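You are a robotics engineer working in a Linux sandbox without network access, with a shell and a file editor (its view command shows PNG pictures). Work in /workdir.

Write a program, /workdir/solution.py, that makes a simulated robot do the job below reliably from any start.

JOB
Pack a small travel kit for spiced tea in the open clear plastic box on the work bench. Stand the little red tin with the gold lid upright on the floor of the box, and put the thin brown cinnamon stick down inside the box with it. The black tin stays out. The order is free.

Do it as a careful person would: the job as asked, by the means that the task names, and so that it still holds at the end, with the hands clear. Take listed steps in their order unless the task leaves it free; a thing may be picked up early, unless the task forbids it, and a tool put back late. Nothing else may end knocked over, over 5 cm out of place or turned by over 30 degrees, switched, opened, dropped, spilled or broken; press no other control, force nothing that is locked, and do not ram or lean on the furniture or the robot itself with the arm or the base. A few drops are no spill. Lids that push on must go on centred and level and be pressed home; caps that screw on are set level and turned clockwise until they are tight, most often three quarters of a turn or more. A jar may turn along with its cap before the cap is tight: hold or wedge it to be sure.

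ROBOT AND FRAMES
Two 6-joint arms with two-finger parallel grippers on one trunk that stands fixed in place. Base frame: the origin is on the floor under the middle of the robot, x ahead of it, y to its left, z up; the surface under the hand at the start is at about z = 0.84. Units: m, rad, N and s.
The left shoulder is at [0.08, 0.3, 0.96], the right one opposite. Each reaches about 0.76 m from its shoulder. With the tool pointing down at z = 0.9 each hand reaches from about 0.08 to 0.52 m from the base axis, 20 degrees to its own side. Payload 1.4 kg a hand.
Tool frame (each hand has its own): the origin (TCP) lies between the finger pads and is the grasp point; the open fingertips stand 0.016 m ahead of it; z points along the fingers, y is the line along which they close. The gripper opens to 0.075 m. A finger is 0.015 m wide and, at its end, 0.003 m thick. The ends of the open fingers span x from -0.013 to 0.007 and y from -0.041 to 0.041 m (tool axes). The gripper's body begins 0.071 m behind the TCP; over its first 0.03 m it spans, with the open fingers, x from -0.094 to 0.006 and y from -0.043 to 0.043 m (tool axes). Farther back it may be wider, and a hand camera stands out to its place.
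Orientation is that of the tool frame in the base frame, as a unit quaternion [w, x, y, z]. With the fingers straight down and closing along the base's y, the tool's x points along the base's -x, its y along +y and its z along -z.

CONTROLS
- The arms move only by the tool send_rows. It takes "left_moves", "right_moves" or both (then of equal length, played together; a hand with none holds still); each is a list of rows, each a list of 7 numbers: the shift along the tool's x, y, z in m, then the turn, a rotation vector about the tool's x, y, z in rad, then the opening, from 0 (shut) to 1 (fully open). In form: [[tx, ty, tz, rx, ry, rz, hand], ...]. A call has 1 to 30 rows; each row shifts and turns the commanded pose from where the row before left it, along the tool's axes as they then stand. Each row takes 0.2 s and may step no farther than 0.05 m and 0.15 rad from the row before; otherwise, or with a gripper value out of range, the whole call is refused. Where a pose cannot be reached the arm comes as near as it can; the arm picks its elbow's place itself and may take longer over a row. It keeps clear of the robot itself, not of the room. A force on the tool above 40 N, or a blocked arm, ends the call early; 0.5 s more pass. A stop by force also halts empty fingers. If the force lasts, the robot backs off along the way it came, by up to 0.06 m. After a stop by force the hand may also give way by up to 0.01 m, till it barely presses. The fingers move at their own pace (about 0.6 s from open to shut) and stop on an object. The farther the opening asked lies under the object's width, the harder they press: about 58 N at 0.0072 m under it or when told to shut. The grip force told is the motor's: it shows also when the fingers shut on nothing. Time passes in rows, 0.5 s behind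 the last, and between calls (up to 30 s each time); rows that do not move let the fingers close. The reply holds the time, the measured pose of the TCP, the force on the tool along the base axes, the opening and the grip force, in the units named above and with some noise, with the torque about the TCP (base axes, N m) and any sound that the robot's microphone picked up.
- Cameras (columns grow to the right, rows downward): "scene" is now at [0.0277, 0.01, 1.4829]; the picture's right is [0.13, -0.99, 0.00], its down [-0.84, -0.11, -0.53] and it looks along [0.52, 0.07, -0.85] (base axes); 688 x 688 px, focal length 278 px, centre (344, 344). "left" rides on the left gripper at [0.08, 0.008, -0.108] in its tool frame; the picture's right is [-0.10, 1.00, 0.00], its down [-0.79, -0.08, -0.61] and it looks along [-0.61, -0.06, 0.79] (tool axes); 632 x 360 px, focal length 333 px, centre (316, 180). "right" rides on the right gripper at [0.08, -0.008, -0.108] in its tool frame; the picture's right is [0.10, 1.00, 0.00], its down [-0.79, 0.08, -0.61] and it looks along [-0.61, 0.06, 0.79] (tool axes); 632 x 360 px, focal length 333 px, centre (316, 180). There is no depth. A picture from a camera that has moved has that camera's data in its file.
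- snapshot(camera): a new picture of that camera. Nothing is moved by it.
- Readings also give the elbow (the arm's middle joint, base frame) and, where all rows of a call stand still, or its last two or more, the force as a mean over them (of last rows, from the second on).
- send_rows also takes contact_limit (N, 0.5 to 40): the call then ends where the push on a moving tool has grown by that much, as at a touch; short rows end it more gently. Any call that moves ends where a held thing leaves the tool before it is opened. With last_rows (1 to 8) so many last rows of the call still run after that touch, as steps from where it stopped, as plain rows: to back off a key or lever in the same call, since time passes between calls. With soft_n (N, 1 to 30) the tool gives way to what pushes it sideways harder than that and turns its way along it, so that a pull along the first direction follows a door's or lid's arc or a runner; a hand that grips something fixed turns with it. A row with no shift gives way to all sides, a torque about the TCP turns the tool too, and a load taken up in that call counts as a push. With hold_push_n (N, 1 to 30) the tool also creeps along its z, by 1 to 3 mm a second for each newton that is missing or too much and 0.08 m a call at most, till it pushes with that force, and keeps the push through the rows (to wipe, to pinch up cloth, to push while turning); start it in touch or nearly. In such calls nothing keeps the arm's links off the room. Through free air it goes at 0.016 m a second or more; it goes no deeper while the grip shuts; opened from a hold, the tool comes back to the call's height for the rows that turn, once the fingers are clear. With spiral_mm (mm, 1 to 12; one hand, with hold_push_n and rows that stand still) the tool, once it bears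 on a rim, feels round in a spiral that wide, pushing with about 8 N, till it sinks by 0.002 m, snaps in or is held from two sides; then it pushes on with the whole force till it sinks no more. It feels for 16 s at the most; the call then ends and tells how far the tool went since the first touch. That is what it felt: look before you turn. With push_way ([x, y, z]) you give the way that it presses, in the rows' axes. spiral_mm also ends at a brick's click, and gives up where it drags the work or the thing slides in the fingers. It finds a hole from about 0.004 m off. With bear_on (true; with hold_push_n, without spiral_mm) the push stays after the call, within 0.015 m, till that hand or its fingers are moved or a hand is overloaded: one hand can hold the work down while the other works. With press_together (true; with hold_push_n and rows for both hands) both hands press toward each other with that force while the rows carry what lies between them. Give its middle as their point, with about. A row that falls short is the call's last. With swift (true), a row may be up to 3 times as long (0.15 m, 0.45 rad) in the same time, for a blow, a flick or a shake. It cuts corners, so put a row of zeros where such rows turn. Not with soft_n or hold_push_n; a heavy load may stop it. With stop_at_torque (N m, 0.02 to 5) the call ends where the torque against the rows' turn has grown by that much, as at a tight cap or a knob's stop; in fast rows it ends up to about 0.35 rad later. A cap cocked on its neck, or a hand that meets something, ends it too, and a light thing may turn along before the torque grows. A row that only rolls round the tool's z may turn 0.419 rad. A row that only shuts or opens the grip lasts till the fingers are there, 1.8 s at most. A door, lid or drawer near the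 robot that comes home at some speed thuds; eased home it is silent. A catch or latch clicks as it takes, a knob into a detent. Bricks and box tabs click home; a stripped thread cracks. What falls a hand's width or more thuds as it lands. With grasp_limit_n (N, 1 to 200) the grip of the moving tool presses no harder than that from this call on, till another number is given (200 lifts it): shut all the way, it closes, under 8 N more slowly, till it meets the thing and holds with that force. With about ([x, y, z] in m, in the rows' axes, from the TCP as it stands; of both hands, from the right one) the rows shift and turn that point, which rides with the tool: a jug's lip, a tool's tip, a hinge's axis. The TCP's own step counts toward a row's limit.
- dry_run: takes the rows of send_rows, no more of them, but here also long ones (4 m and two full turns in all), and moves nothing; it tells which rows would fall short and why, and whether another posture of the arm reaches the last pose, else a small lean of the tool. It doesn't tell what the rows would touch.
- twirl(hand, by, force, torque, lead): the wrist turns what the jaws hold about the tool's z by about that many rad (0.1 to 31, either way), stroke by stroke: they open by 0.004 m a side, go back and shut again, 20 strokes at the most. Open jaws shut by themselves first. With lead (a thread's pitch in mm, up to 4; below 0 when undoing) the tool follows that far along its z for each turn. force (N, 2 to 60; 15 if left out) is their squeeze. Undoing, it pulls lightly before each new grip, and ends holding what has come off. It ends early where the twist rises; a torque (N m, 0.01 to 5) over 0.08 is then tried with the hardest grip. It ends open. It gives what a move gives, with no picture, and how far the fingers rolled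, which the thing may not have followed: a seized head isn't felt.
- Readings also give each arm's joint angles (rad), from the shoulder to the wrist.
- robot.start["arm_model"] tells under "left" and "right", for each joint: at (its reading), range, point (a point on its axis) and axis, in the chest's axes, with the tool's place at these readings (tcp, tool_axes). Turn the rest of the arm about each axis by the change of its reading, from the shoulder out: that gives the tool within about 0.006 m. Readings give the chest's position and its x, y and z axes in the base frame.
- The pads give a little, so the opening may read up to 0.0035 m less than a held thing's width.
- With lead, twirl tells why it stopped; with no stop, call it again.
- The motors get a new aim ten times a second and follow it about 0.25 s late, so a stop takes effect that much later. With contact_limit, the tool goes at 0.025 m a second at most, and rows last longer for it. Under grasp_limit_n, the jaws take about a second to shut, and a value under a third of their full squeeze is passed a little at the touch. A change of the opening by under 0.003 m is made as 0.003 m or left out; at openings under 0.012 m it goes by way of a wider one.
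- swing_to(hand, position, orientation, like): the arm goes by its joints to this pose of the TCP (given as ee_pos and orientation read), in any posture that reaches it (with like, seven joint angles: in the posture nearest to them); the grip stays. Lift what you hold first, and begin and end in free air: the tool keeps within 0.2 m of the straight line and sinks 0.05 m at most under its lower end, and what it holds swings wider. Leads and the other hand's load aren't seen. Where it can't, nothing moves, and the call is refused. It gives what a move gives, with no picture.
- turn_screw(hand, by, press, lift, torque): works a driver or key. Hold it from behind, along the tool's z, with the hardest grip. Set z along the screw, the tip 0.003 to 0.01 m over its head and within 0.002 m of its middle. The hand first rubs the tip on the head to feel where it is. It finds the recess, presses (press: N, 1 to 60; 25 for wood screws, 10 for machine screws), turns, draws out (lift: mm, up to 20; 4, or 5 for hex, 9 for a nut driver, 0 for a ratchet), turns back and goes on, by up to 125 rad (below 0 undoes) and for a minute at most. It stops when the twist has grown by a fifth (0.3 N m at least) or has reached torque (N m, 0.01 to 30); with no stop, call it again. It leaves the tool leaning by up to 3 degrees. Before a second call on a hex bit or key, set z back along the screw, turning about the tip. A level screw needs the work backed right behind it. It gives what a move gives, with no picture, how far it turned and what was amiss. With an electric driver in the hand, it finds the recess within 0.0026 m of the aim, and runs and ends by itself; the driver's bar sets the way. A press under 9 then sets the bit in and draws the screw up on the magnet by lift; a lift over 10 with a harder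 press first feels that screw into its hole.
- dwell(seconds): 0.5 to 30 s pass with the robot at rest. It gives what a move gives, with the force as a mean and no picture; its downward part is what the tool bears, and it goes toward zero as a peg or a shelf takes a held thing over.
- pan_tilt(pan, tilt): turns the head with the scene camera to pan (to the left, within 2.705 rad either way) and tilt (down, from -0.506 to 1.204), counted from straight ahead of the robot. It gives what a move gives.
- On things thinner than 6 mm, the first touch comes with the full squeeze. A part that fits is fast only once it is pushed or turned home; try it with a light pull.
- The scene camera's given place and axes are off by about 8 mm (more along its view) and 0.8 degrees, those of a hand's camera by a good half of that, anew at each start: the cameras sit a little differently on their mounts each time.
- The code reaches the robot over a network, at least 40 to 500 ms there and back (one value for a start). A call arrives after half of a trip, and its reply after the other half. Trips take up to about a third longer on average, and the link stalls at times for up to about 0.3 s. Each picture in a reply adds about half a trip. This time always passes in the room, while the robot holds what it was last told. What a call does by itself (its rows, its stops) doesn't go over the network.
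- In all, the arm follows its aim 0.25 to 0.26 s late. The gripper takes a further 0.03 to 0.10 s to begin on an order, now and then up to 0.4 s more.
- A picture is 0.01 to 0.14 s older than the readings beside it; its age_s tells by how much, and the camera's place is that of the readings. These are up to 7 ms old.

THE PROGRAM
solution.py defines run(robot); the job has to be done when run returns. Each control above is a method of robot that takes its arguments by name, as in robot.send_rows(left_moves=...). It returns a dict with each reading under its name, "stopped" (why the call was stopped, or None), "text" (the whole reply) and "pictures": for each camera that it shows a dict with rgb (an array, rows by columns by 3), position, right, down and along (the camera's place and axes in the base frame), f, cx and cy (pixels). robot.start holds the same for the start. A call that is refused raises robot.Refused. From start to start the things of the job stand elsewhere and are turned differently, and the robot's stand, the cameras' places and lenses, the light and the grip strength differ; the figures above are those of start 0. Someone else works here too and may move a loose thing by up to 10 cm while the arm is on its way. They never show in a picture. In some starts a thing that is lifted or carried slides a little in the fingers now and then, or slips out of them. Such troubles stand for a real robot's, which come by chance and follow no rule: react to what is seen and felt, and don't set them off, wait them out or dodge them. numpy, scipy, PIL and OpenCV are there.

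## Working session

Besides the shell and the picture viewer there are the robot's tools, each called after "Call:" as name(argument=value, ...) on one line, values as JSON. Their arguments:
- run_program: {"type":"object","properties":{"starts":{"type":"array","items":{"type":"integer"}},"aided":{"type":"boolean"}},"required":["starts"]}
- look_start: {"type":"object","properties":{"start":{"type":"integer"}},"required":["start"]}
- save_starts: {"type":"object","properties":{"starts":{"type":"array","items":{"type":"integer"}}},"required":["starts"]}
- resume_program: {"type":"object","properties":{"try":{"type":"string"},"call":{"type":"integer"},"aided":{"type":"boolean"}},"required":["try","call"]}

Start 0 reads:
time_s: 0.0
left_ee_pos: [0.3981, 0.3011, 0.8852]
left_orientation: [0.003, 0.0, 1.0, -0.003]
left_force: [-0.3, 1.1, -0.1]
left_moment: [-0.01, -0.01, -0.02]
left_gripper_width: 0.075
left_finger_force: 0.0
left_joint angles: [-0.005, 0.466, 0.0, 1.627, 1.045, 1.566, -0.005]
left_elbow: [0.199, 0.301, 1.196]
right_ee_pos: [0.3981, -0.3032, 0.8847]
right_orientation: [0.003, 0.001, 1.0, -0.003]
right_force: [0.1, -0.4, 0.0]
right_moment: [-0.03, 0.02, -0.02]
right_gripper_width: 0.075
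right_finger_force: 0.1
right_joint angles: [-0.005, 0.466, 0.0, 1.628, 1.042, 1.578, -0.003]
right_elbow: [0.1991, -0.3011, 1.196]
chest position: [0.0, -0.0001, 0.9599]
chest axes: [[1.0, 0.0, 0.0], [0.0, 1.0, 0.0], [0.0, 0.0, 1.0]]
head pan, tilt: [0.134, 1.014]
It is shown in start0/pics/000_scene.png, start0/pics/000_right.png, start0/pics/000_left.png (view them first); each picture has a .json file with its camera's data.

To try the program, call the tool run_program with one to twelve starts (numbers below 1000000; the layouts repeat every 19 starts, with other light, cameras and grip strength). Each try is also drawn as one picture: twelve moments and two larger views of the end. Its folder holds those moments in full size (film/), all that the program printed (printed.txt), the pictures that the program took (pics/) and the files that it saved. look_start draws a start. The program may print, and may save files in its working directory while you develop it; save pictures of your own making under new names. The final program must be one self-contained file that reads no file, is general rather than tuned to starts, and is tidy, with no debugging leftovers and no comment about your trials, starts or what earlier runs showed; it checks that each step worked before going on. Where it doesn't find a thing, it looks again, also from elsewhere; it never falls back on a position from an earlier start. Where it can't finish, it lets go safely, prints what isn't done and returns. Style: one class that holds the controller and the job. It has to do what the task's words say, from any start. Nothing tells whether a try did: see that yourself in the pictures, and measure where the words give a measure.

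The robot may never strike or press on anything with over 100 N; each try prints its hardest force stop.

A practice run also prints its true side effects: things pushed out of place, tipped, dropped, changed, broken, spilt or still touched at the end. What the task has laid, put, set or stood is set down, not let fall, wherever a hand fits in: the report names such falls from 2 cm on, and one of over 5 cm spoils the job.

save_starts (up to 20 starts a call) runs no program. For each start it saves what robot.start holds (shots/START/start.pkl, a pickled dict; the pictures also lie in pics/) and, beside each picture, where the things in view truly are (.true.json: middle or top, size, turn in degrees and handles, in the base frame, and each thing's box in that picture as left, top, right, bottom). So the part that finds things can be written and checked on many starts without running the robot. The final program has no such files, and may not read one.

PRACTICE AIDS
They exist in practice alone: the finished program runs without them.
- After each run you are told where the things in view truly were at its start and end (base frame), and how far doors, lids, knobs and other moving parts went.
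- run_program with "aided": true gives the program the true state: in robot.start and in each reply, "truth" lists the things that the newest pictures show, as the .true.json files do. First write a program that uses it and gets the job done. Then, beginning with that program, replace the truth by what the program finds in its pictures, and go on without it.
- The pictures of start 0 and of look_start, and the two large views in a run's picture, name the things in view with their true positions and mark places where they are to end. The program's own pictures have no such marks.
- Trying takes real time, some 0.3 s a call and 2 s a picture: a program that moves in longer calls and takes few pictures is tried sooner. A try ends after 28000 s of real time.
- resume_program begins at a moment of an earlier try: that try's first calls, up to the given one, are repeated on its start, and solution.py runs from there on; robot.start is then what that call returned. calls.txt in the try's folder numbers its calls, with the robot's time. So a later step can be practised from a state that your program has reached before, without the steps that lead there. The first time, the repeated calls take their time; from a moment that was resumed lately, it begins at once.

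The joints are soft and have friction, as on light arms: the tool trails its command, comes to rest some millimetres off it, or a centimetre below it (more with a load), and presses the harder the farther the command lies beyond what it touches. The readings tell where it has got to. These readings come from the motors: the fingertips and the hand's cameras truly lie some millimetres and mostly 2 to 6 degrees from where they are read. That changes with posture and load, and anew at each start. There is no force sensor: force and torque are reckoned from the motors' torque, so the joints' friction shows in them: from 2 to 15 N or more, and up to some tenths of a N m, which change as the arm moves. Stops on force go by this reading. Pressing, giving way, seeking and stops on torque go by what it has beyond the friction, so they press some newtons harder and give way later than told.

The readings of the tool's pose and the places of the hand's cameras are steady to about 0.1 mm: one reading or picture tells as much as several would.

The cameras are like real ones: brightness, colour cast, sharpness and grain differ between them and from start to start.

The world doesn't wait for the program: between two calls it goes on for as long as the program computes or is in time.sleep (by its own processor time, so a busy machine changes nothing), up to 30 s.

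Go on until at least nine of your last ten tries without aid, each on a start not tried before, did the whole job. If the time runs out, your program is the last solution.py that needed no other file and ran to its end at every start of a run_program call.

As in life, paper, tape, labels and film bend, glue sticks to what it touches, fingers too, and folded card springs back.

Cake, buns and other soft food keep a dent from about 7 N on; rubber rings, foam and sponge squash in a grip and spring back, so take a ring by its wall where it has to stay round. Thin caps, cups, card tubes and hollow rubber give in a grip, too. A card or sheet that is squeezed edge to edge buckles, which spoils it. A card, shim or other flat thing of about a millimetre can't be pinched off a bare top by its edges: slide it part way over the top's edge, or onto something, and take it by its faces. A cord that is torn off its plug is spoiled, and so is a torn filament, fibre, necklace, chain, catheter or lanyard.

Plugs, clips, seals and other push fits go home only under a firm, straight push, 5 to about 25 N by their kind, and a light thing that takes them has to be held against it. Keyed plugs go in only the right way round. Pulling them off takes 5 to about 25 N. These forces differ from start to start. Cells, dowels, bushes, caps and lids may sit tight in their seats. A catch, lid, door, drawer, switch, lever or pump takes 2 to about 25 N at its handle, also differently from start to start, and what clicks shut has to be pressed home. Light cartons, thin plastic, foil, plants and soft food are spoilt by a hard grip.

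```bash
cd /workdir; ls -laR . | head -50; cat start0/pics/*.json; nproc; free -g; python3 -V; pip list 2>/dev/null
```

```text
.:
total 16
drwxr-xr-x  4 agent agent 4096 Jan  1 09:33 .
drwxr-xr-x 22 root  root  4096 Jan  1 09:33 ..
drwxr-xr-x  2 agent agent 4096 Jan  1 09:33 pics
drwxr-xr-x  3 agent agent 4096 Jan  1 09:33 start0

./pics:
total 8
drwxr-xr-x 2 agent agent 4096 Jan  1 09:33 .
drwxr-xr-x 4 agent agent 4096 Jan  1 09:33 ..

./start0:
total 12
drwxr-xr-x 3 agent agent 4096 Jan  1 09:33 .
drwxr-xr-x 4 agent agent 4096 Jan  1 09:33 ..
drwxr-xr-x 2 agent agent 4096 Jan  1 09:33 pics

./start0/pics:
total 1348
drwxr-xr-x 2 agent agent   4096 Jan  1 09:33 .
drwxr-xr-x 3 agent agent   4096 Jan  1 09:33 ..
-rw-r--r-- 1 agent agent    199 Jan  1  1970 000_left.json
-rw-r--r-- 1 agent agent 333710 Jan  1  1970 000_left.png
-rw-r--r-- 1 agent agent    199 Jan  1  1970 000_right.json
-rw-r--r-- 1 agent agent 259427 Jan  1  1970 000_right.png
-rw-r--r-- 1 agent agent    195 Jan  1  1970 000_scene.json
-rw-r--r-- 1 agent agent 761288 Jan  1  1970 000_scene.png
{"position": [0.3176, 0.309, 0.9916], "right": [0.0994, 0.9951, -0.0028], "down": [0.7841, -0.0766, 0.6159], "along": [0.6126, -0.0634, -0.7879], "f": 333.0, "cx": 316.0, "cy": 180.0, "age_s": 0.025}{"position": [0.3168, -0.3109, 0.992], "right": [-0.0942, 0.9956, -0.0056], "down": [0.7842, 0.0777, 0.6156], "along": [0.6133, 0.0535, -0.7881], "f": 333.0, "cx": 316.0, "cy": 180.0, "age_s": 0.029}{"position": [0.0277, 0.01, 1.4829], "right": [0.1341, -0.991, 0.0], "down": [-0.8412, -0.1139, -0.5285], "along": [0.5237, 0.0709, -0.8489], "f": 277.7, "cx": 344.0, "cy": 344.0, "age_s": 0.043}2
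               total        used        free      shared  buff/cache   available
Mem:               3           0           3           0           0           3
Swap:              0           0           0
Python 3.13.15
```

View /workdir/start0/pics/000_scene.png

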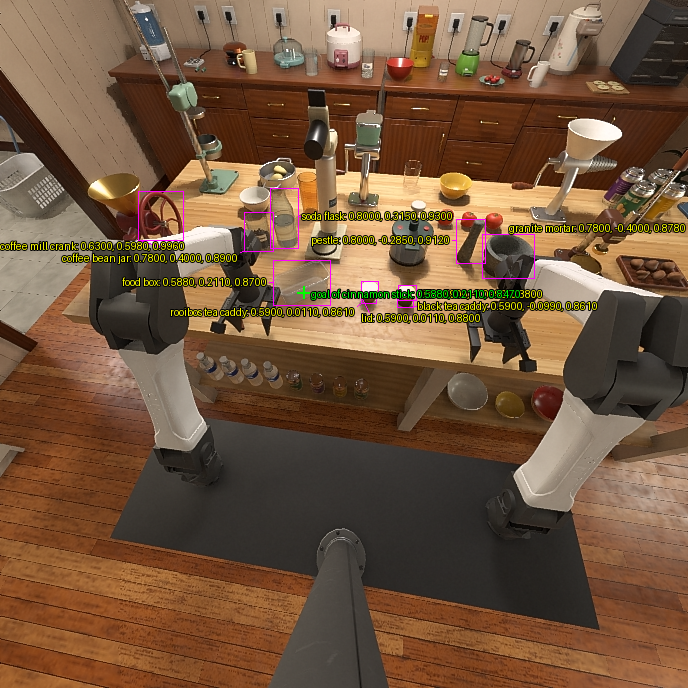

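View /workdir/start0/pics/000_right.png

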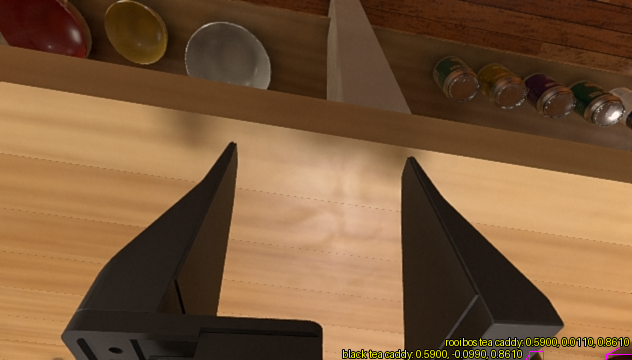

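View /workdir/start0/pics/000_left.png

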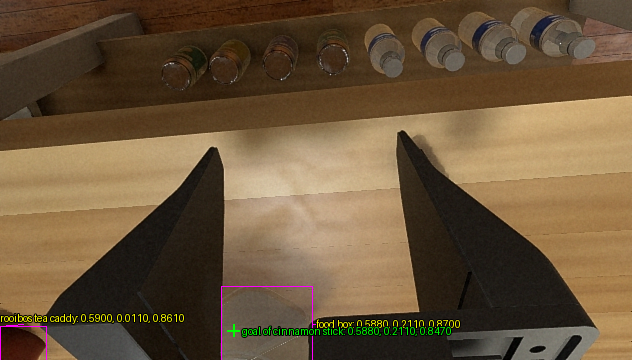

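Call:
save_starts(starts=[0,1,2,3,4,5,6,7,8,9,10,11,12,13,14,15,16,17,18])

```text
shots/0: start.pkl, pics/000_scene.true.json, pics/000_right.true.json, pics/000_left.true.json
shots/1: start.pkl, pics/000_scene.true.json, pics/000_right.true.json, pics/000_left.true.json
shots/2: start.pkl, pics/000_scene.true.json, pics/000_right.true.json, pics/000_left.true.json
shots/3: start.pkl, pics/000_scene.true.json, pics/000_right.true.json, pics/000_left.true.json
shots/4: start.pkl, pics/000_scene.true.json, pics/000_right.true.json, pics/000_left.true.json
shots/5: start.pkl, pics/000_scene.true.json, pics/000_right.true.json, pics/000_left.true.json
shots/6: start.pkl, pics/000_scene.true.json, pics/000_right.true.json, pics/000_left.true.json
shots/7: start.pkl, pics/000_scene.true.json, pics/000_right.true.json, pics/000_left.true.json
shots/8: start.pkl, pics/000_scene.true.json, pics/000_right.true.json, pics/000_left.true.json
shots/9: start.pkl, pics/000_scene.true.json, pics/000_right.true.json, pics/000_left.true.json
shots/10: start.pkl, pics/000_scene.true.json, pics/000_right.true.json, pics/000_left.true.json
shots/11: start.pkl, pics/000_scene.true.json, pics/000_right.true.json, pics/000_left.true.json
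shots/12: start.pkl, pics/000_scene.true.json, pics/000_right.true.json, pics/000_left.true.json
shots/13: start.pkl, pics/000_scene.true.json, pics/000_right.true.json, pics/000_left.true.json
shots/14: start.pkl, pics/000_scene.true.json, pics/000_right.true.json, pics/000_left.true.json
shots/15: start.pkl, pics/000_scene.true.json, pics/000_right.true.json, pics/000_left.true.json
shots/16: start.pkl, pics/000_scene.true.json, pics/000_right.true.json, pics/000_left.true.json
shots/17: start.pkl, pics/000_scene.true.json, pics/000_right.true.json, pics/000_left.true.json
shots/18: start.pkl, pics/000_scene.true.json, pics/000_right.true.json, pics/000_left.true.json
```

```bash
cd /workdir; ls -R shots | head -40; cat shots/0/pics/*scene.true.json; python3 -c "
import pickle
d=pickle.load(open('shots/0/start.pkl','rb'))
for k,v in d.items():
    if k!='pictures': print(k,':',v)
print({k:{a:(b.shape if hasattr(b,'shape') else b) for a,b in v.items()} for k,v in d['pictures'].items()})
"; python3 -c "
import cv2,scipy,numpy,PIL
print(cv2.__version__,scipy.__version__,numpy.__version__,PIL.__version__)"; python3 -c "import matplotlib"; python3 -c "import sklearn"; python3 -c "import torch"
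```

```text
shots:
0
1
10
11
12
13
14
15
16
17
18
2
3
4
5
6
7
8
9

shots/0:
pics
start.pkl

shots/0/pics:
000_left.json
000_left.png
000_left.true.json
000_right.json
000_right.png
000_right.true.json
000_scene.json
000_scene.png
000_scene.true.json

shots/1:
pics
start.pkl

{"time_s": 0.0, "things": [{"name": "rooibos tea caddy", "centre": [0.59, 0.011, 0.861], "size": [0.045, 0.045, 0.042], "yaw": 90.0, "tilt": 0, "foot_top_z": [0.84, 0.882], "box": [361, 292, 376, 303]}, {"name": "food box", "centre": [0.588, 0.211, 0.87], "size": [0.162, 0.09, 0.061], "yaw": -52.0, "tilt": 0, "foot_top_z": [0.84, 0.901], "box": [273, 260, 330, 305]}, {"name": "lid", "centre": [0.59, -0.099, 0.88], "size": [0.051, 0.05, 0.011], "yaw": 90.0, "tilt": 0, "foot_top_z": [0.874, 0.885], "box": [398, 285, 416, 300]}, {"name": "black tea caddy", "centre": [0.59, -0.099, 0.861], "size": [0.045, 0.045, 0.042], "yaw": 90.0, "tilt": 0, "foot_top_z": [0.84, 0.882], "box": [397, 296, 413, 307]}, {"name": "lid", "centre": [0.59, 0.011, 0.88], "size": [0.051, 0.05, 0.011], "yaw": 90.0, "tilt": 0, "foot_top_z": [0.874, 0.885], "box": [361, 281, 378, 296]}, {"name": "coffee mill crank", "centre": [0.63, 0.598, 0.996], "handles": [[0.63, 0.545, 0.915]], "moves": "turns", "axis": [0.0, 1.0, 0.0], "pivot": [0.63, 0.6, 1.005], "now": -0.0, "shut_open": [0.0, 360.0], "box": [138, 191, 183, 240]}, {"name": "granite mortar", "centre": [0.78, -0.4, 0.878], "size": [0.14, 0.133, 0.077], "yaw": -90.0, "tilt": 0, "foot_top_z": [0.84, 0.917], "box": [482, 234, 534, 278]}, {"name": "coffee bean jar", "centre": [0.78, 0.4, 0.89], "size": [0.072, 0.068, 0.1], "yaw": -90.0, "tilt": 0, "foot_top_z": [0.84, 0.94], "box": [244, 212, 273, 251]}, {"name": "pestle", "centre": [0.8, -0.285, 0.912], "size": [0.046, 0.046, 0.145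], "yaw": 90.0, "tilt": 0, "foot_top_z": [0.84, 0.985], "box": [456, 219, 485, 263]}, {"name": "soda flask", "centre": [0.8, 0.315, 0.93], "size": [0.072, 0.07, 0.18], "yaw": -90.0, "tilt": 0, "foot_top_z": [0.84, 1.02], "box": [270, 188, 298, 248]}]}stopped : None
text : time_s: 0.0
left_ee_pos: [0.3981, 0.3011, 0.8852]
left_orientation: [0.003, 0.0, 1.0, -0.003]
left_force: [-0.3, 1.1, -0.1]
left_moment: [-0.01, -0.01, -0.02]
left_gripper_width: 0.075
left_finger_force: 0.0
left_joint angles: [-0.005, 0.466, 0.0, 1.627, 1.045, 1.566, -0.005]
left_elbow: [0.199, 0.301, 1.196]
right_ee_pos: [0.3981, -0.3032, 0.8847]
right_orientation: [0.003, 0.001, 1.0, -0.003]
right_force: [0.1, -0.4, 0.0]
right_moment: [-0.03, 0.02, -0.02]
right_gripper_width: 0.075
right_finger_force: 0.1
right_joint angles: [-0.005, 0.466, 0.0, 1.628, 1.042, 1.578, -0.003]
right_elbow: [0.1991, -0.3011, 1.196]
chest position: [0.0, -0.0001, 0.9599]
chest axes: [[1.0, 0.0, 0.0], [0.0, 1.0, 0.0], [0.0, 0.0, 1.0]]
head pan, tilt: [0.134, 1.014]
time_s : 0.0
left_ee_pos : [0.3981, 0.3011, 0.8852]
left_orientation : [0.003, 0.0, 1.0, -0.003]
left_force : [-0.3, 1.1, -0.1]
left_moment : [-0.01, -0.01, -0.02]
left_gripper_width : 0.075
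left_finger_force : 0.0
left_joint angles : [-0.005, 0.466, 0.0, 1.627, 1.045, 1.566, -0.005]
left_elbow : [0.199, 0.301, 1.196]
right_ee_pos : [0.3981, -0.3032, 0.8847]
right_orientation : [0.003, 0.001, 1.0, -0.003]
right_force : [0.1, -0.4, 0.0]
right_moment : [-0.03, 0.02, -0.02]
right_gripper_width : 0.075
right_finger_force : 0.1
right_joint angles : [-0.005, 0.466, 0.0, 1.628, 1.042, 1.578, -0.003]
right_elbow : [0.1991, -0.3011, 1.196]
chest position : [0.0, -0.0001, 0.9599]
chest axes : [[1.0, 0.0, 0.0], [0.0, 1.0, 0.0], [0.0, 0.0, 1.0]]
head pan, tilt : [0.134, 1.014]
arm_model : {'left': {'at': [-0.00524, 0.46618, 0.0, 1.62612, 1.04475, 1.56504, -0.00541], 'range': [[-2.58309, 3.01942], [-1.53589, 2.05949], [0.0, 0.0], [0.03491, 3.05433], [-1.53589, 1.53589], [0.03491, 3.10669], [-2.05949, 2.05949]], 'point': [[0.06, 0.3, -0.0409], [0.08, 0.3001, 0.0], [0.08, 0.3001, 0.0], [0.1987, 0.3007, 0.2358], [0.441, 0.302, 0.1658], [0.4808, 0.3022, 0.092], [0.4415, 0.3018, 0.0565]], 'axis': [[0.0, 0.0, -1.0], [-0.0052, 1.0, 0.0], [0.0, 0.0, 0.0], [-0.0052, 1.0, 0.0], [-0.0052, 1.0, 0.0], [1.0, 0.0052, 0.0046], [-0.0047, 0.0057, 1.0]], 'slides': [False, False, False, False, False, False, False], 'tcp': [0.3981, 0.3011, -0.0747], 'tool_axes': [[-1.0, 0.0003, -0.0047], [0.0003, 1.0, -0.0057], [0.0047, -0.0057, -1.0]]}, 'right': {'at': [-0.00541, 0.46635, 0.0, 1.62874, 1.04126, 1.57795, -0.00349], 'range': [[-2.58309, 3.01942], [-1.53589, 2.05949], [0.0, 0.0], [0.03491, 3.05433], [-1.53589, 1.53589], [0.03491, 3.10669], [-2.05949, 2.05949]], 'point': [[0.06, -0.3, -0.0409], [0.08, -0.3001, 0.0], [0.08, -0.3001, 0.0], [0.1987, -0.3007, 0.2358], [0.4408, -0.302, 0.1651], [0.4807, -0.3023, 0.0913], [0.4414, -0.3023, 0.0558]], 'axis': [[0.0, 0.0, 1.0], [0.0054, 1.0, 0.0], [0.0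, 0.0, 0.0], [0.0054, 1.0, 0.0], [0.0054, 1.0, 0.0], [-1.0, 0.0054, -0.0053], [0.0053, -0.0073, -1.0]], 'slides': [False, False, False, False, False, False, False], 'tcp': [0.3981, -0.3032, -0.0754], 'tool_axes': [[-1.0, 0.0019, -0.0053], [0.0019, 1.0, -0.0073], [0.0053, -0.0073, -1.0]]}}
{'scene': {'position': (3,), 'right': (3,), 'down': (3,), 'along': (3,), 'f': 277.7, 'cx': 344.0, 'cy': 344.0, 'age_s': 0.043, 'rgb': (688, 688, 3)}, 'right': {'position': (3,), 'right': (3,), 'down': (3,), 'along': (3,), 'f': 333.0, 'cx': 316.0, 'cy': 180.0, 'age_s': 0.029, 'rgb': (360, 632, 3)}, 'left': {'position': (3,), 'right': (3,), 'down': (3,), 'along': (3,), 'f': 333.0, 'cx': 316.0, 'cy': 180.0, 'age_s': 0.025, 'rgb': (360, 632, 3)}}
4.12.0 1.16.1 2.3.5 12.3.0Traceback (most recent call last):
  File "<string>", line 1, in <module>
    import matplotlib
ModuleNotFoundError: No module named 'matplotlib'
Traceback (most recent call last):
  File "<string>", line 1, in <module>
    import sklearn
ModuleNotFoundError: No module named 'sklearn'
Traceback (most recent call last):
  File "<string>", line 1, in <module>
    import torch
ModuleNotFoundError: No module named 'torch'
```

```bash
cd /workdir; cat > summ.py <<'E'
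import json,pickle
for s in range(19):
    d=pickle.load(open(f'shots/{s}/start.pkl','rb'))
    print('---',s,d['left_ee_pos'],d['right_ee_pos'],d['head pan, tilt'],d['pictures']['scene']['position'],d['pictures']['scene']['f'],d['pictures']['left']['f'],d['chest position'])
    seen={}
    for c in ['scene','left','right']:
        for t in json.load(open(f'shots/{s}/pics/000_{c}.true.json'))['things']:
            k=(t['name'],tuple(t['centre']))
            seen.setdefault(k,[t,[]])[1].append(c[0])
    for k,(t,cs) in sorted(seen.items()):
        print('   ',t['name'],t['centre'],t.get('size'),t.get('yaw'),t.get('tilt'),t.get('foot_top_z'),''.join(cs))
E
python3 summ.py
```

```text
--- 0 [0.3981, 0.3011, 0.8852] [0.3981, -0.3032, 0.8847] [0.134, 1.014] [0.0277 0.01   1.4829] 277.7 333.0 [0.0, -0.0001, 0.9599]
    black tea caddy [0.59, -0.099, 0.861] [0.045, 0.045, 0.042] 90.0 0 [0.84, 0.882] slr
    coffee bean jar [0.78, 0.4, 0.89] [0.072, 0.068, 0.1] -90.0 0 [0.84, 0.94] slr
    coffee mill crank [0.63, 0.598, 0.996] None None None None slr
    food box [0.588, 0.211, 0.87] [0.162, 0.09, 0.061] -52.0 0 [0.84, 0.901] slr
    granite mortar [0.78, -0.4, 0.878] [0.14, 0.133, 0.077] -90.0 0 [0.84, 0.917] slr
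    lid [0.59, -0.099, 0.88] [0.051, 0.05, 0.011] 90.0 0 [0.874, 0.885] slr
    lid [0.59, 0.011, 0.88] [0.051, 0.05, 0.011] 90.0 0 [0.874, 0.885] slr
    pestle [0.8, -0.285, 0.912] [0.046, 0.046, 0.145] 90.0 0 [0.84, 0.985] slr
    rooibos tea caddy [0.59, 0.011, 0.861] [0.045, 0.045, 0.042] 90.0 0 [0.84, 0.882] slr
    soda flask [0.8, 0.315, 0.93] [0.072, 0.07, 0.18] -90.0 0 [0.84, 1.02] slr
--- 1 [0.3971, 0.3021, 0.8852] [0.3937, -0.3002, 0.8843] [0.251, 0.873] [0.0351 0.0208 1.4941] 326.3 333.0 [0.0001, 0.0002, 0.9599]Traceback (most recent call last):
  File "/workdir/summ.py", line 8, in <module>
    k=(t['name'],tuple(t['centre']))
                       ~^^^^^^^^^^
KeyError: 'centre'
```

```bash
cd /workdir; mkdir -p v; cat > mont.py <<'E'
import pickle,cv2,numpy as np
for g,ss in enumerate([range(0,6),range(6,12),range(12,19)]):
    ims=[]
    for s in ss:
        d=pickle.load(open(f'shots/{s}/start.pkl','rb'))
        im=d['pictures']['scene']['rgb'][150:400,150:550]
        im=cv2.resize(im,None,fx=2,fy=2,interpolation=cv2.INTER_CUBIC)[:,:,::-1].copy()
        cv2.putText(im,str(s),(5,25),0,1,(255,255,0),2)
        ims.append(im)
    if len(ims)%2: ims.append(np.zeros_like(ims[0]))
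    cv2.imwrite(f'v/m{g}.png',np.vstack([np.hstack(ims[i:i+2]) for i in range(0,len(ims),2)]))
E
python3 mont.py
```

```text
(no output)
```

View /workdir/v/m0.png

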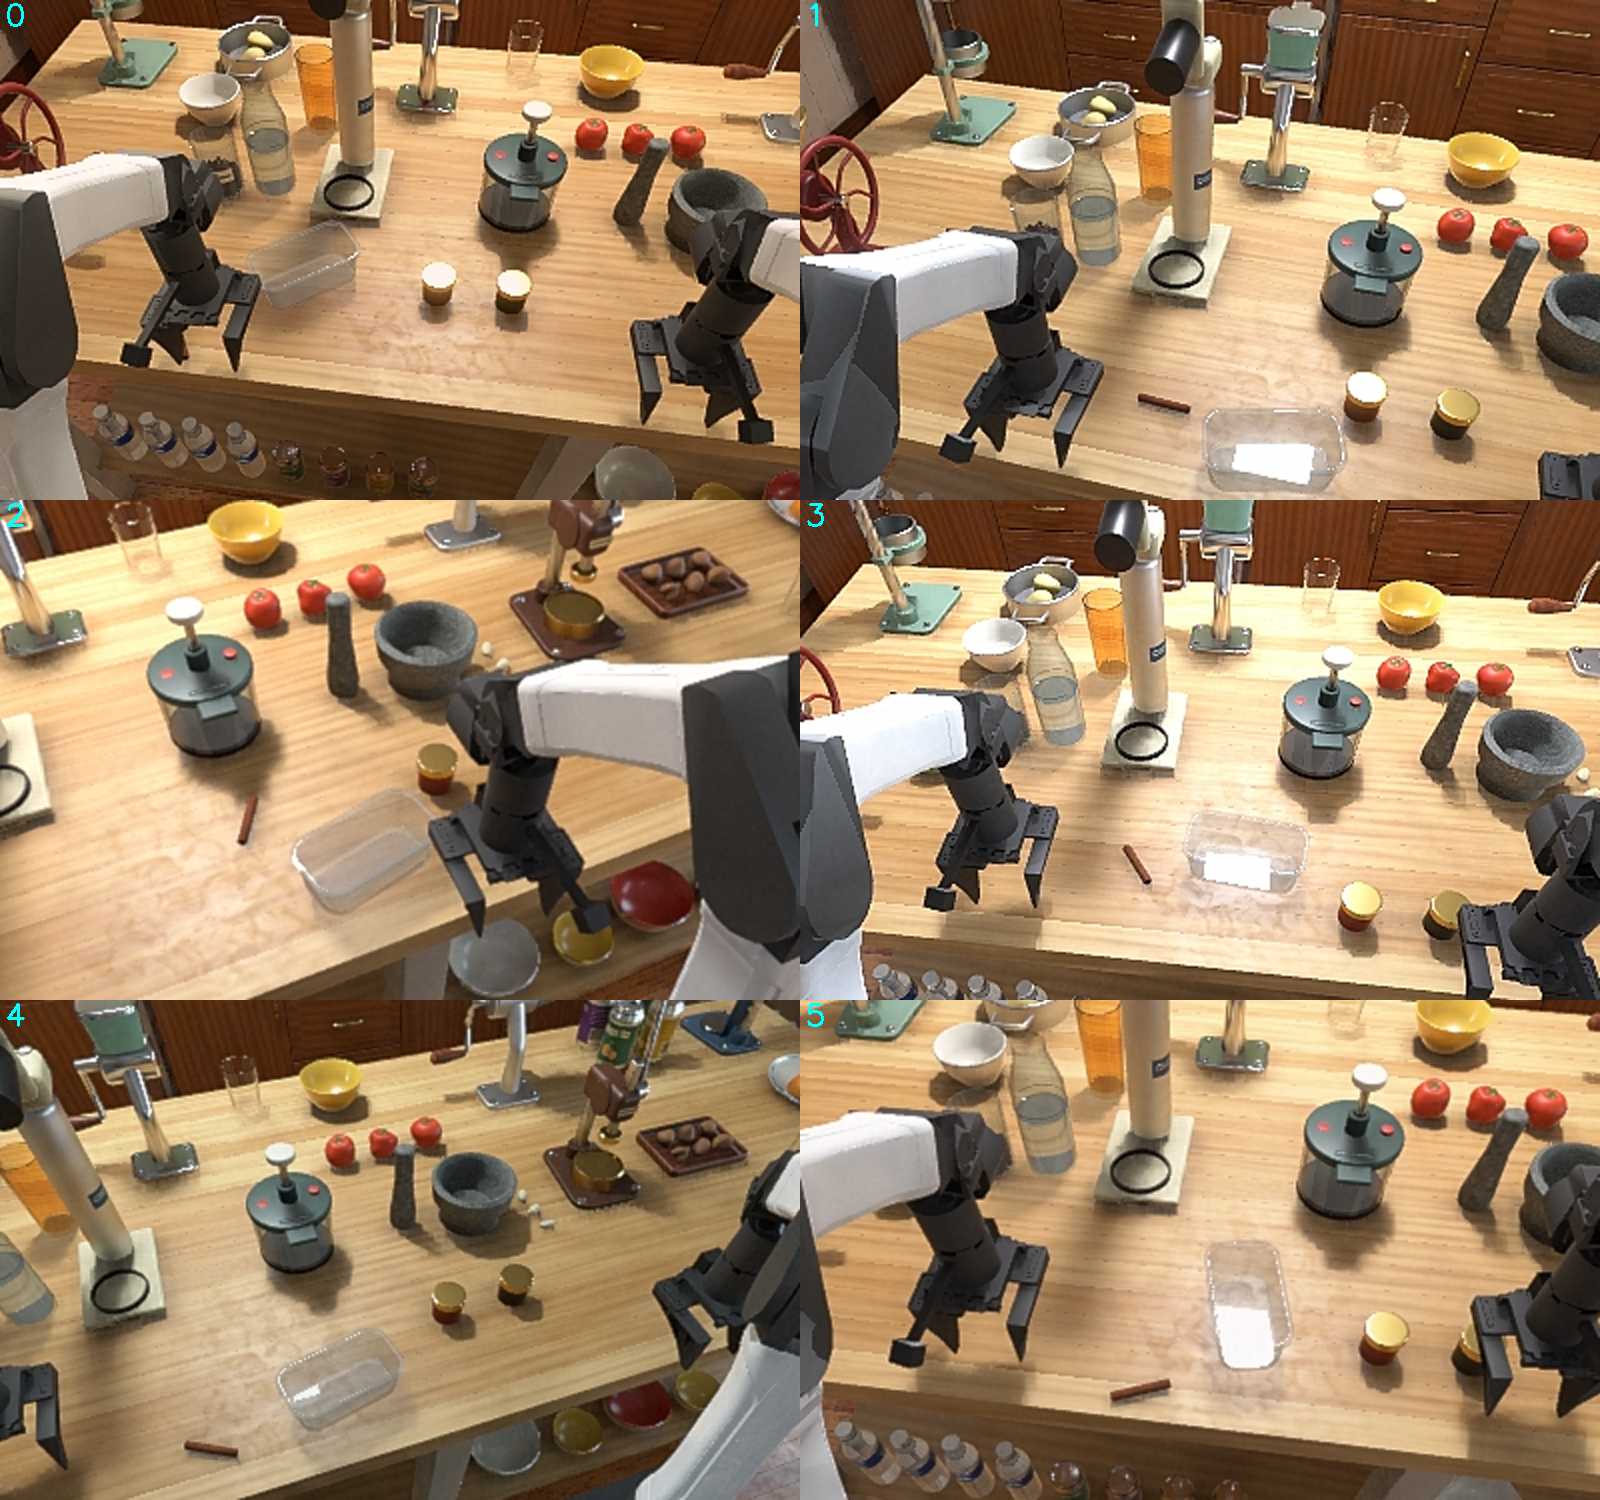

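```bash
cd /workdir; cat > summ.py <<'E'
import json,pickle
for s in range(19):
    d=pickle.load(open(f'shots/{s}/start.pkl','rb'))
    print('---',s,d['left_ee_pos'],d['right_ee_pos'],d['head pan, tilt'],d['pictures']['scene']['position'],d['pictures']['scene']['f'],d['pictures']['left']['f'])
    for t in json.load(open(f'shots/{s}/pics/000_scene.true.json'))['things']:
        if t['name'] in('lid','coffee mill crank','coffee bean jar','soda flask','granite mortar'): continue
        if 'centre' not in t: print('   ',t); continue
        print('   ',t['name'],t['centre'],t.get('size'),t.get('yaw'),t.get('tilt'),t.get('foot_top_z'))
E
python3 summ.py
```

```text
--- 0 [0.3981, 0.3011, 0.8852] [0.3981, -0.3032, 0.8847] [0.134, 1.014] [0.0277 0.01   1.4829] 277.7 333.0
    rooibos tea caddy [0.59, 0.011, 0.861] [0.045, 0.045, 0.042] 90.0 0 [0.84, 0.882]
    food box [0.588, 0.211, 0.87] [0.162, 0.09, 0.061] -52.0 0 [0.84, 0.901]
    black tea caddy [0.59, -0.099, 0.861] [0.045, 0.045, 0.042] 90.0 0 [0.84, 0.882]
    pestle [0.8, -0.285, 0.912] [0.046, 0.046, 0.145] 90.0 0 [0.84, 0.985]
--- 1 [0.3971, 0.3021, 0.8852] [0.3937, -0.3002, 0.8843] [0.251, 0.873] [0.0351 0.0208 1.4941] 326.3 333.0
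    rooibos tea caddy [0.59, -0.067, 0.861] [0.045, 0.045, 0.042] 90.0 0 [0.84, 0.882]
    {'name': 'food box', 'top': [0.471, 0.033, 0.844], 'size': [0.13, 0.058], 'yaw': -77.0}
    cinnamon stick [0.531, 0.181, 0.846] [0.011, 0.07, 0.011] -3.0 0 [0.84, 0.851]
    food box [0.471, 0.033, 0.87] [0.162, 0.09, 0.061] -77.0 0 [0.84, 0.901]
    black tea caddy [0.59, -0.177, 0.861] [0.045, 0.045, 0.042] 90.0 0 [0.84, 0.882]
    pestle [0.8, -0.235, 0.912] [0.046, 0.046, 0.145] 90.0 0 [0.84, 0.985]
--- 2 [0.399, 0.2997, 0.8923] [0.307, -0.3003, 0.8839] [-0.407, 0.984] [ 0.0241 -0.0302  1.4851] 343.2 333.0
    rooibos tea caddy [0.54, -0.326, 0.861] [0.045, 0.045, 0.042] 90.0 0 [0.84, 0.882]
    {'name': 'food box', 'top': [0.449, -0.195, 0.844], 'size': [0.13, 0.058], 'yaw': -77.0}
    cinnamon stick [0.572, -0.09, 0.846] [0.011, 0.07, 0.011] 61.0 0 [0.84, 0.851]
    food box [0.449, -0.195, 0.87] [0.162, 0.09, 0.061] -77.0 0 [0.84, 0.901]
    soda siphon stand [0.768, 0.18, 0.995] [0.12, 0.185, 0.31] -90.0 0 [0.84, 1.15]
    pestle [0.75, -0.285, 0.912] [0.046, 0.046, 0.145] 90.0 0 [0.84, 0.985]
    garlic clove [0.7, -0.511, 0.847] [0.028, 0.015, 0.014] 120.0 0 [0.84, 0.854]
--- 3 [0.3976, 0.3006, 0.8841] [0.3084, -0.3026, 0.885] [0.11, 0.97] [0.0309 0.0085 1.4862] 287.0 333.0
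    rooibos tea caddy [0.445, -0.15, 0.861] [0.045, 0.045, 0.042] 90.0 0 [0.84, 0.882]
    {'name': 'food box', 'top': [0.508, 0.001, 0.844], 'size': [0.13, 0.058], 'yaw': 84.0}
    cinnamon stick [0.494, 0.149, 0.846] [0.011, 0.07, 0.011] -54.0 0 [0.84, 0.851]
    food box [0.508, 0.001, 0.87] [0.162, 0.09, 0.061] 84.0 0 [0.84, 0.901]
    black tea caddy [0.445, -0.26, 0.861] [0.045, 0.045, 0.042] 90.0 0 [0.84, 0.882]
    sauce dish [0.66, 0.5, 0.854] [0.076, 0.072, 0.027] 90.0 0 [0.84, 0.867]
    soda siphon stand [0.768, 0.18, 0.995] [0.12, 0.185, 0.31] -90.0 0 [0.84, 1.15]
    pestle [0.75, -0.285, 0.912] [0.046, 0.046, 0.145] 90.0 0 [0.84, 0.985]
--- 4 [0.398, 0.3005, 0.8855] [0.276, -0.5831, 0.8862] [-0.328, 1.019] [ 0.0239 -0.0238  1.4825] 270.4 333.0
    rooibos tea caddy [0.49, -0.281, 0.861] [0.045, 0.045, 0.042] 90.0 0 [0.84, 0.882]
    {'name': 'food box', 'top': [0.403, -0.091, 0.844], 'size': [0.13, 0.058], 'yaw': 102.0}
    cinnamon stick [0.376, 0.096, 0.846] [0.011, 0.07, 0.011] 151.0 0 [0.84, 0.851]
    food box [0.403, -0.091, 0.87] [0.162, 0.09, 0.061] 102.0 0 [0.84, 0.901]
    black tea caddy [0.49, -0.391, 0.861] [0.045, 0.045, 0.042] 90.0 0 [0.84, 0.882]
    sauce dish [0.61, 0.5, 0.854] [0.076, 0.072, 0.027] 90.0 0 [0.84, 0.867]
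    soda siphon stand [0.718, 0.18, 0.995] [0.12, 0.185, 0.31] -90.0 0 [0.84, 1.15]
    nutcracker ram [0.69, -0.65, 0.973] None None None None
    soda sealing head [0.696, 0.18, 1.179] None None None None
--- 5 [0.3943, 0.2989, 0.8854] [0.399, -0.297, 0.8843] [0.138, 1.054] [0.0248 0.0097 1.48  ] 321.7 333.0
    rooibos tea caddy [0.481, -0.15, 0.861] [0.045, 0.045, 0.042] 90.0 0 [0.84, 0.882]
    {'name': 'food box', 'top': [0.5, 0.014, 0.844], 'size': [0.13, 0.058], 'yaw': -168.0}
    cinnamon stick [0.385, 0.123, 0.846] [0.011, 0.07, 0.011] -157.0 0 [0.84, 0.851]
    food box [0.5, 0.014, 0.87] [0.162, 0.09, 0.061] -168.0 0 [0.84, 0.901]
    black tea caddy [0.481, -0.26, 0.861] [0.045, 0.045, 0.042] 90.0 0 [0.84, 0.882]
    garlic clove [0.66, -0.515, 0.847] [0.026, 0.014, 0.013] 90.0 0 [0.84, 0.853]
    pestle [0.75, -0.285, 0.912] [0.046, 0.046, 0.145] 90.0 0 [0.84, 0.985]
    air release button [0.75, -0.14, 0.944] None None None None
    vacuum canister lid [0.746, -0.1, 0.934] None None None None
    vacuum canister [0.75, -0.1, 0.883] [0.124, 0.121, 0.085] -90.0 0 [0.84, 0.925]
--- 6 [0.396, 0.3006, 0.8849] [0.3979, -0.2982, 0.8846] [0.412, 1.187] [0.0097 0.0244 1.4712] 262.3 333.0
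    rooibos tea caddy [0.54, 0.036, 0.861] [0.045, 0.045, 0.042] 90.0 0 [0.84, 0.882]
    {'name': 'food box', 'top': [0.423, 0.142, 0.844], 'size': [0.13, 0.058], 'yaw': 69.0}
    cinnamon stick [0.405, 0.324, 0.846] [0.011, 0.07, 0.011] 174.0 0 [0.84, 0.851]
    food box [0.423, 0.142, 0.87] [0.162, 0.09, 0.061] 69.0 0 [0.84, 0.901]
    black tea caddy [0.54, -0.074, 0.861] [0.045, 0.045, 0.042] 90.0 0 [0.84, 0.882]
    sauce dish [0.66, 0.5, 0.854] [0.076, 0.072, 0.027] 90.0 0 [0.84, 0.867]
    garlic clove [0.66, -0.515, 0.847] [0.026, 0.014, 0.013] 90.0 0 [0.84, 0.853]
    pestle [0.75, -0.285, 0.912] [0.046, 0.046, 0.145] 90.0 0 [0.84, 0.985]
    air release button [0.75, -0.14, 0.944] None None None None
    vacuum canister lid [0.746, -0.1, 0.934] None None None None
--- 7 [0.3977, 0.2995, 0.885] [0.3939, -0.3011, 0.8846] [0.283, 0.88] [0.034  0.0232 1.4934] 281.6 333.0
    rooibos tea caddy [0.54, -0.111, 0.861] [0.045, 0.045, 0.042] 90.0 0 [0.84, 0.882]
    {'name': 'food box', 'top': [0.437, 0.028, 0.844], 'size': [0.13, 0.058], 'yaw': 22.0}
    cinnamon stick [0.6, 0.159, 0.846] [0.011, 0.07, 0.011] -147.0 0 [0.84, 0.851]
    food box [0.437, 0.028, 0.87] [0.162, 0.09, 0.061] 22.0 0 [0.84, 0.901]
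    black tea caddy [0.54, -0.221, 0.861] [0.045, 0.045, 0.042] 90.0 0 [0.84, 0.882]
    pestle [0.75, -0.335, 0.912] [0.046, 0.046, 0.145] 90.0 0 [0.84, 0.985]
    garlic clove [0.66, -0.565, 0.847] [0.026, 0.014, 0.013] 90.0 0 [0.84, 0.853]
    vacuum canister lid [0.746, -0.15, 0.934] None None None None
    vacuum canister [0.75, -0.15, 0.883] [0.124, 0.121, 0.085] -90.0 0 [0.84, 0.925]
    garlic clove [0.7, -0.561, 0.847] [0.028, 0.015, 0.014] 120.0 0 [0.84, 0.854]
--- 8 [0.3975, 0.3021, 0.885] [0.3941, -0.3021, 0.8846] [0.073, 0.719] [0.0489 0.0071 1.5048] 271.7 333.0
    rooibos tea caddy [0.54, -0.22, 0.861] [0.045, 0.045, 0.042] 90.0 0 [0.84, 0.882]
    {'name': 'food box', 'top': [0.514, -0.023, 0.844], 'size': [0.13, 0.058], 'yaw': 145.0}
    cinnamon stick [0.432, 0.168, 0.846] [0.011, 0.07, 0.011] 90.0 0 [0.84, 0.851]
    food box [0.514, -0.023, 0.87] [0.162, 0.09, 0.061] 145.0 0 [0.84, 0.901]
    black tea caddy [0.54, -0.33, 0.861] [0.045, 0.045, 0.042] 90.0 0 [0.84, 0.882]
    sauce dish [0.66, 0.5, 0.854] [0.076, 0.072, 0.027] 90.0 0 [0.84, 0.867]
    pestle [0.75, -0.285, 0.912] [0.046, 0.046, 0.145] 90.0 0 [0.84, 0.985]
    vacuum canister lid [0.746, -0.1, 0.934] None None None None
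    vacuum canister [0.75, -0.1, 0.883] [0.124, 0.121, 0.085] -90.0 0 [0.84, 0.925]
    vacuum canister pump [0.75, -0.1, 1.008] None None None None
--- 9 [0.3977, 0.2996, 0.8858] [0.3977, -0.2984, 0.8846] [0.265, 1.091] [0.0243 0.0191 1.4695] 328.5 333.0
    rooibos tea caddy [0.54, -0.008, 0.861] [0.045, 0.045, 0.042] 90.0 0 [0.84, 0.882]
    {'name': 'food box', 'top': [0.495, 0.159, 0.844], 'size': [0.13, 0.058], 'yaw': -63.0}
    cinnamon stick [0.454, 0.372, 0.846] [0.011, 0.07, 0.011] -110.0 0 [0.84, 0.851]
    food box [0.495, 0.159, 0.87] [0.162, 0.09, 0.061] -63.0 0 [0.84, 0.901]
    black tea caddy [0.54, -0.118, 0.861] [0.045, 0.045, 0.042] 90.0 0 [0.84, 0.882]
    sauce dish [0.66, 0.5, 0.854] [0.076, 0.072, 0.027] 90.0 0 [0.84, 0.867]
    pestle [0.75, -0.285, 0.912] [0.046, 0.046, 0.145] 90.0 0 [0.84, 0.985]
    air release button [0.75, -0.14, 0.944] None None None None
    vacuum canister lid [0.746, -0.1, 0.934] None None None None
    vacuum canister [0.75, -0.1, 0.883] [0.124, 0.121, 0.085] -90.0 0 [0.84, 0.925]
--- 10 [0.3063, 0.3019, 0.8856] [0.3974, -0.3024, 0.8842] [0.417, 0.822] [0.0333 0.0351 1.4984] 315.5 333.0
    rooibos tea caddy [0.54, 0.087, 0.861] [0.045, 0.045, 0.042] 90.0 0 [0.84, 0.882]
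    {'name': 'food box', 'top': [0.479, 0.281, 0.844], 'size': [0.13, 0.058], 'yaw': -55.0}
    food box [0.479, 0.281, 0.87] [0.162, 0.09, 0.061] -55.0 0 [0.84, 0.901]
    black tea caddy [0.54, -0.023, 0.861] [0.045, 0.045, 0.042] 90.0 0 [0.84, 0.882]
    pestle [0.75, -0.235, 0.912] [0.046, 0.046, 0.145] 90.0 0 [0.84, 0.985]
    air release button [0.75, -0.09, 0.944] None None None None
    vacuum canister lid [0.746, -0.05, 0.934] None None None None
    vacuum canister [0.75, -0.05, 0.883] [0.124, 0.121, 0.085] -90.0 0 [0.84, 0.925]
    sauce dish [0.66, 0.55, 0.854] [0.076, 0.072, 0.027] 90.0 0 [0.84, 0.867]
--- 11 [0.3979, 0.2991, 0.8851] [0.3971, -0.3022, 0.8841] [-0.154, 0.817] [ 0.04   -0.0133  1.4989] 282.3 333.0
    rooibos tea caddy [0.49, -0.192, 0.861] [0.045, 0.045, 0.042] 90.0 0 [0.84, 0.882]
    {'name': 'food box', 'top': [0.448, 0.025, 0.844], 'size': [0.13, 0.058], 'yaw': -4.0}
    cinnamon stick [0.394, 0.143, 0.846] [0.011, 0.07, 0.011] -142.0 0 [0.84, 0.851]
    food box [0.448, 0.025, 0.87] [0.162, 0.09, 0.061] -4.0 0 [0.84, 0.901]
    black tea caddy [0.49, -0.302, 0.861] [0.045, 0.045, 0.042] 90.0 0 [0.84, 0.882]
    sauce dish [0.61, 0.5, 0.854] [0.076, 0.072, 0.027] 90.0 0 [0.84, 0.867]
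    garlic clove [0.61, -0.515, 0.847] [0.026, 0.014, 0.013] 90.0 0 [0.84, 0.853]
    pestle [0.7, -0.285, 0.912] [0.046, 0.046, 0.145] 90.0 0 [0.84, 0.985]
    garlic clove [0.65, -0.511, 0.847] [0.028, 0.015, 0.014] 120.0 0 [0.84, 0.854]
    garlic clove [0.69, -0.507, 0.847] [0.028, 0.015, 0.014] 150.0 0 [0.84, 0.854]
--- 12 [0.3935, 0.301, 0.8913] [0.399, -0.3027, 0.8847] [-0.459, 0.852] [ 0.0302 -0.0376  1.4959] 263.5 333.0
    rooibos tea caddy [0.54, -0.255, 0.861] [0.045, 0.045, 0.042] 90.0 0 [0.84, 0.882]
    {'name': 'food box', 'top': [0.485, -0.092, 0.844], 'size': [0.13, 0.058], 'yaw': -21.0}
    cinnamon stick [0.535, 0.022, 0.846] [0.011, 0.07, 0.011] -105.0 0 [0.84, 0.851]
    food box [0.485, -0.092, 0.87] [0.162, 0.09, 0.061] -21.0 0 [0.84, 0.901]
    black tea caddy [0.54, -0.365, 0.861] [0.045, 0.045, 0.042] 90.0 0 [0.84, 0.882]
    pestle [0.75, -0.235, 0.912] [0.046, 0.046, 0.145] 90.0 0 [0.84, 0.985]
    sauce dish [0.66, 0.55, 0.854] [0.076, 0.072, 0.027] 90.0 0 [0.84, 0.867]
    soda siphon stand [0.768, 0.23, 0.995] [0.12, 0.185, 0.31] -90.0 0 [0.84, 1.15]
    vacuum canister lid [0.746, -0.05, 0.934] None None None None
    vacuum canister [0.75, -0.05, 0.883] [0.124, 0.121, 0.085] -90.0 0 [0.84, 0.925]
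    vacuum canister pump [0.75, -0.05, 1.008] None None None None
--- 13 [0.3969, 0.2993, 0.8848] [0.3971, -0.2999, 0.884] [0.538, 0.757] [0.0314 0.0463 1.5042] 260.9 333.0
    rooibos tea caddy [0.54, 0.096, 0.861] [0.045, 0.045, 0.042] 90.0 0 [0.84, 0.882]
    {'name': 'food box', 'top': [0.548, 0.279, 0.844], 'size': [0.13, 0.058], 'yaw': -142.0}
    cinnamon stick [0.468, 0.481, 0.846] [0.011, 0.07, 0.011] -79.0 0 [0.84, 0.851]
    food box [0.548, 0.279, 0.87] [0.162, 0.09, 0.061] -142.0 0 [0.84, 0.901]
    black tea caddy [0.54, -0.014, 0.861] [0.045, 0.045, 0.042] 90.0 0 [0.84, 0.882]
    pestle [0.75, -0.235, 0.912] [0.046, 0.046, 0.145] 90.0 0 [0.84, 0.985]
    sauce dish [0.66, 0.55, 0.854] [0.076, 0.072, 0.027] 90.0 0 [0.84, 0.867]
    soda siphon stand [0.768, 0.23, 0.995] [0.12, 0.185, 0.31] -90.0 0 [0.84, 1.15]
    vacuum canister lid [0.746, -0.05, 0.934] None None None None
    vacuum canister [0.75, -0.05, 0.883] [0.124, 0.121, 0.085] -90.0 0 [0.84, 0.925]
--- 14 [0.3998, 0.3026, 0.8855] [0.3972, -0.2997, 0.8843] [0.058, 0.805] [0.0415 0.005  1.4999] 354.5 333.0
    rooibos tea caddy [0.499, -0.15, 0.861] [0.045, 0.045, 0.042] 90.0 0 [0.84, 0.882]
    {'name': 'food box', 'top': [0.461, 0.046, 0.844], 'size': [0.13, 0.058], 'yaw': 178.0}
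    cinnamon stick [0.403, 0.172, 0.846] [0.011, 0.07, 0.011] -20.0 0 [0.84, 0.851]
    food box [0.461, 0.046, 0.87] [0.162, 0.09, 0.061] 178.0 0 [0.84, 0.901]
    black tea caddy [0.499, -0.26, 0.861] [0.045, 0.045, 0.042] 90.0 0 [0.84, 0.882]
    sauce dish [0.66, 0.5, 0.854] [0.076, 0.072, 0.027] 90.0 0 [0.84, 0.867]
    garlic clove [0.66, -0.515, 0.847] [0.026, 0.014, 0.013] 90.0 0 [0.84, 0.853]
    pestle [0.75, -0.285, 0.912] [0.046, 0.046, 0.145] 90.0 0 [0.84, 0.985]
    air release button [0.75, -0.14, 0.944] None None None None
    vacuum canister lid [0.746, -0.1, 0.934] None None None None
--- 15 [0.3942, 0.3002, 0.8904] [0.2248, -0.613, 0.8814] [-0.332, 0.984] [ 0.0263 -0.0249  1.4851] 352.9 333.0
    rooibos tea caddy [0.49, -0.319, 0.861] [0.045, 0.045, 0.042] 90.0 0 [0.84, 0.882]
    {'name': 'food box', 'top': [0.519, -0.215, 0.844], 'size': [0.13, 0.058], 'yaw': -6.0}
    cinnamon stick [0.517, -0.082, 0.846] [0.011, 0.07, 0.011] 71.0 0 [0.84, 0.851]
    food box [0.519, -0.215, 0.87] [0.162, 0.09, 0.061] -6.0 0 [0.84, 0.901]
    sauce dish [0.61, 0.5, 0.854] [0.076, 0.072, 0.027] 90.0 0 [0.84, 0.867]
    black tea caddy [0.49, -0.429, 0.861] [0.045, 0.045, 0.042] 90.0 0 [0.84, 0.882]
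    soda siphon stand [0.718, 0.18, 0.995] [0.12, 0.185, 0.31] -90.0 0 [0.84, 1.15]
    garlic clove [0.61, -0.515, 0.847] [0.026, 0.014, 0.013] 90.0 0 [0.84, 0.853]
    garlic clove [0.65, -0.511, 0.847] [0.028, 0.015, 0.014] 120.0 0 [0.84, 0.854]
    soda sealing head [0.696, 0.18, 1.179] None None None None
--- 16 [0.3983, 0.3005, 0.8861] [0.3049, -0.298, 0.884] [0.229, 1.018] [0.0261 0.0167 1.4825] 328.1 333.0
    rooibos tea caddy [0.384, -0.15, 0.861] [0.045, 0.045, 0.042] 90.0 0 [0.84, 0.882]
    {'name': 'food box', 'top': [0.45, 0.101, 0.844], 'size': [0.13, 0.058], 'yaw': -146.0}
    cinnamon stick [0.39, 0.258, 0.846] [0.011, 0.07, 0.011] 4.0 0 [0.84, 0.851]
    food box [0.45, 0.101, 0.87] [0.162, 0.09, 0.061] -146.0 0 [0.84, 0.901]
    black tea caddy [0.384, -0.26, 0.861] [0.045, 0.045, 0.042] 90.0 0 [0.84, 0.882]
    sauce dish [0.61, 0.5, 0.854] [0.076, 0.072, 0.027] 90.0 0 [0.84, 0.867]
    garlic clove [0.61, -0.515, 0.847] [0.026, 0.014, 0.013] 90.0 0 [0.84, 0.853]
    soda siphon stand [0.718, 0.18, 0.995] [0.12, 0.185, 0.31] -90.0 0 [0.84, 1.15]
    pestle [0.7, -0.285, 0.912] [0.046, 0.046, 0.145] 90.0 0 [0.84, 0.985]
    air release button [0.7, -0.14, 0.944] None None None None
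--- 17 [0.3977, 0.2999, 0.8853] [0.2876, -0.5746, 0.8898] [-0.077, 0.979] [ 0.0305 -0.0059  1.4855] 352.5 333.0
    rooibos tea caddy [0.49, -0.282, 0.861] [0.045, 0.045, 0.042] 90.0 0 [0.84, 0.882]
    cinnamon stick [0.474, 0.094, 0.846] [0.011, 0.07, 0.011] 52.0 0 [0.84, 0.851]
    food box [0.495, -0.076, 0.87] [0.162, 0.09, 0.061] -94.0 0 [0.84, 0.901]
    black tea caddy [0.49, -0.392, 0.861] [0.045, 0.045, 0.042] 90.0 0 [0.84, 0.882]
    sauce dish [0.61, 0.5, 0.854] [0.076, 0.072, 0.027] 90.0 0 [0.84, 0.867]
    garlic clove [0.61, -0.515, 0.847] [0.026, 0.014, 0.013] 90.0 0 [0.84, 0.853]
    garlic clove [0.65, -0.511, 0.847] [0.028, 0.015, 0.014] 120.0 0 [0.84, 0.854]
    soda siphon stand [0.718, 0.18, 0.995] [0.12, 0.185, 0.31] -90.0 0 [0.84, 1.15]
    garlic clove [0.69, -0.507, 0.847] [0.028, 0.015, 0.014] 150.0 0 [0.84, 0.854]
    nutcracker ram [0.69, -0.65, 0.973] None None None None
--- 18 [0.3979, 0.3024, 0.8854] [0.3972, -0.2999, 0.8844] [-0.133, 1.005] [ 0.0283 -0.0098  1.4836] 350.7 333.0
    rooibos tea caddy [0.54, -0.155, 0.861] [0.045, 0.045, 0.042] 90.0 0 [0.84, 0.882]
    {'name': 'food box', 'top': [0.52, -0.008, 0.844], 'size': [0.13, 0.058], 'yaw': -172.0}
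    cinnamon stick [0.489, 0.104, 0.846] [0.011, 0.07, 0.011] 131.0 0 [0.84, 0.851]
    food box [0.52, -0.008, 0.87] [0.162, 0.09, 0.061] -172.0 0 [0.84, 0.901]
    black tea caddy [0.54, -0.265, 0.861] [0.045, 0.045, 0.042] 90.0 0 [0.84, 0.882]
    pestle [0.75, -0.235, 0.912] [0.046, 0.046, 0.145] 90.0 0 [0.84, 0.985]
    sauce dish [0.66, 0.55, 0.854] [0.076, 0.072, 0.027] 90.0 0 [0.84, 0.867]
    air release button [0.75, -0.09, 0.944] None None None None
    soda siphon stand [0.768, 0.23, 0.995] [0.12, 0.185, 0.31] -90.0 0 [0.84, 1.15]
    vacuum canister lid [0.746, -0.05, 0.934] None None None None
    vacuum canister [0.75, -0.05, 0.883] [0.124, 0.121, 0.085] -90.0 0 [0.84, 0.925]
```

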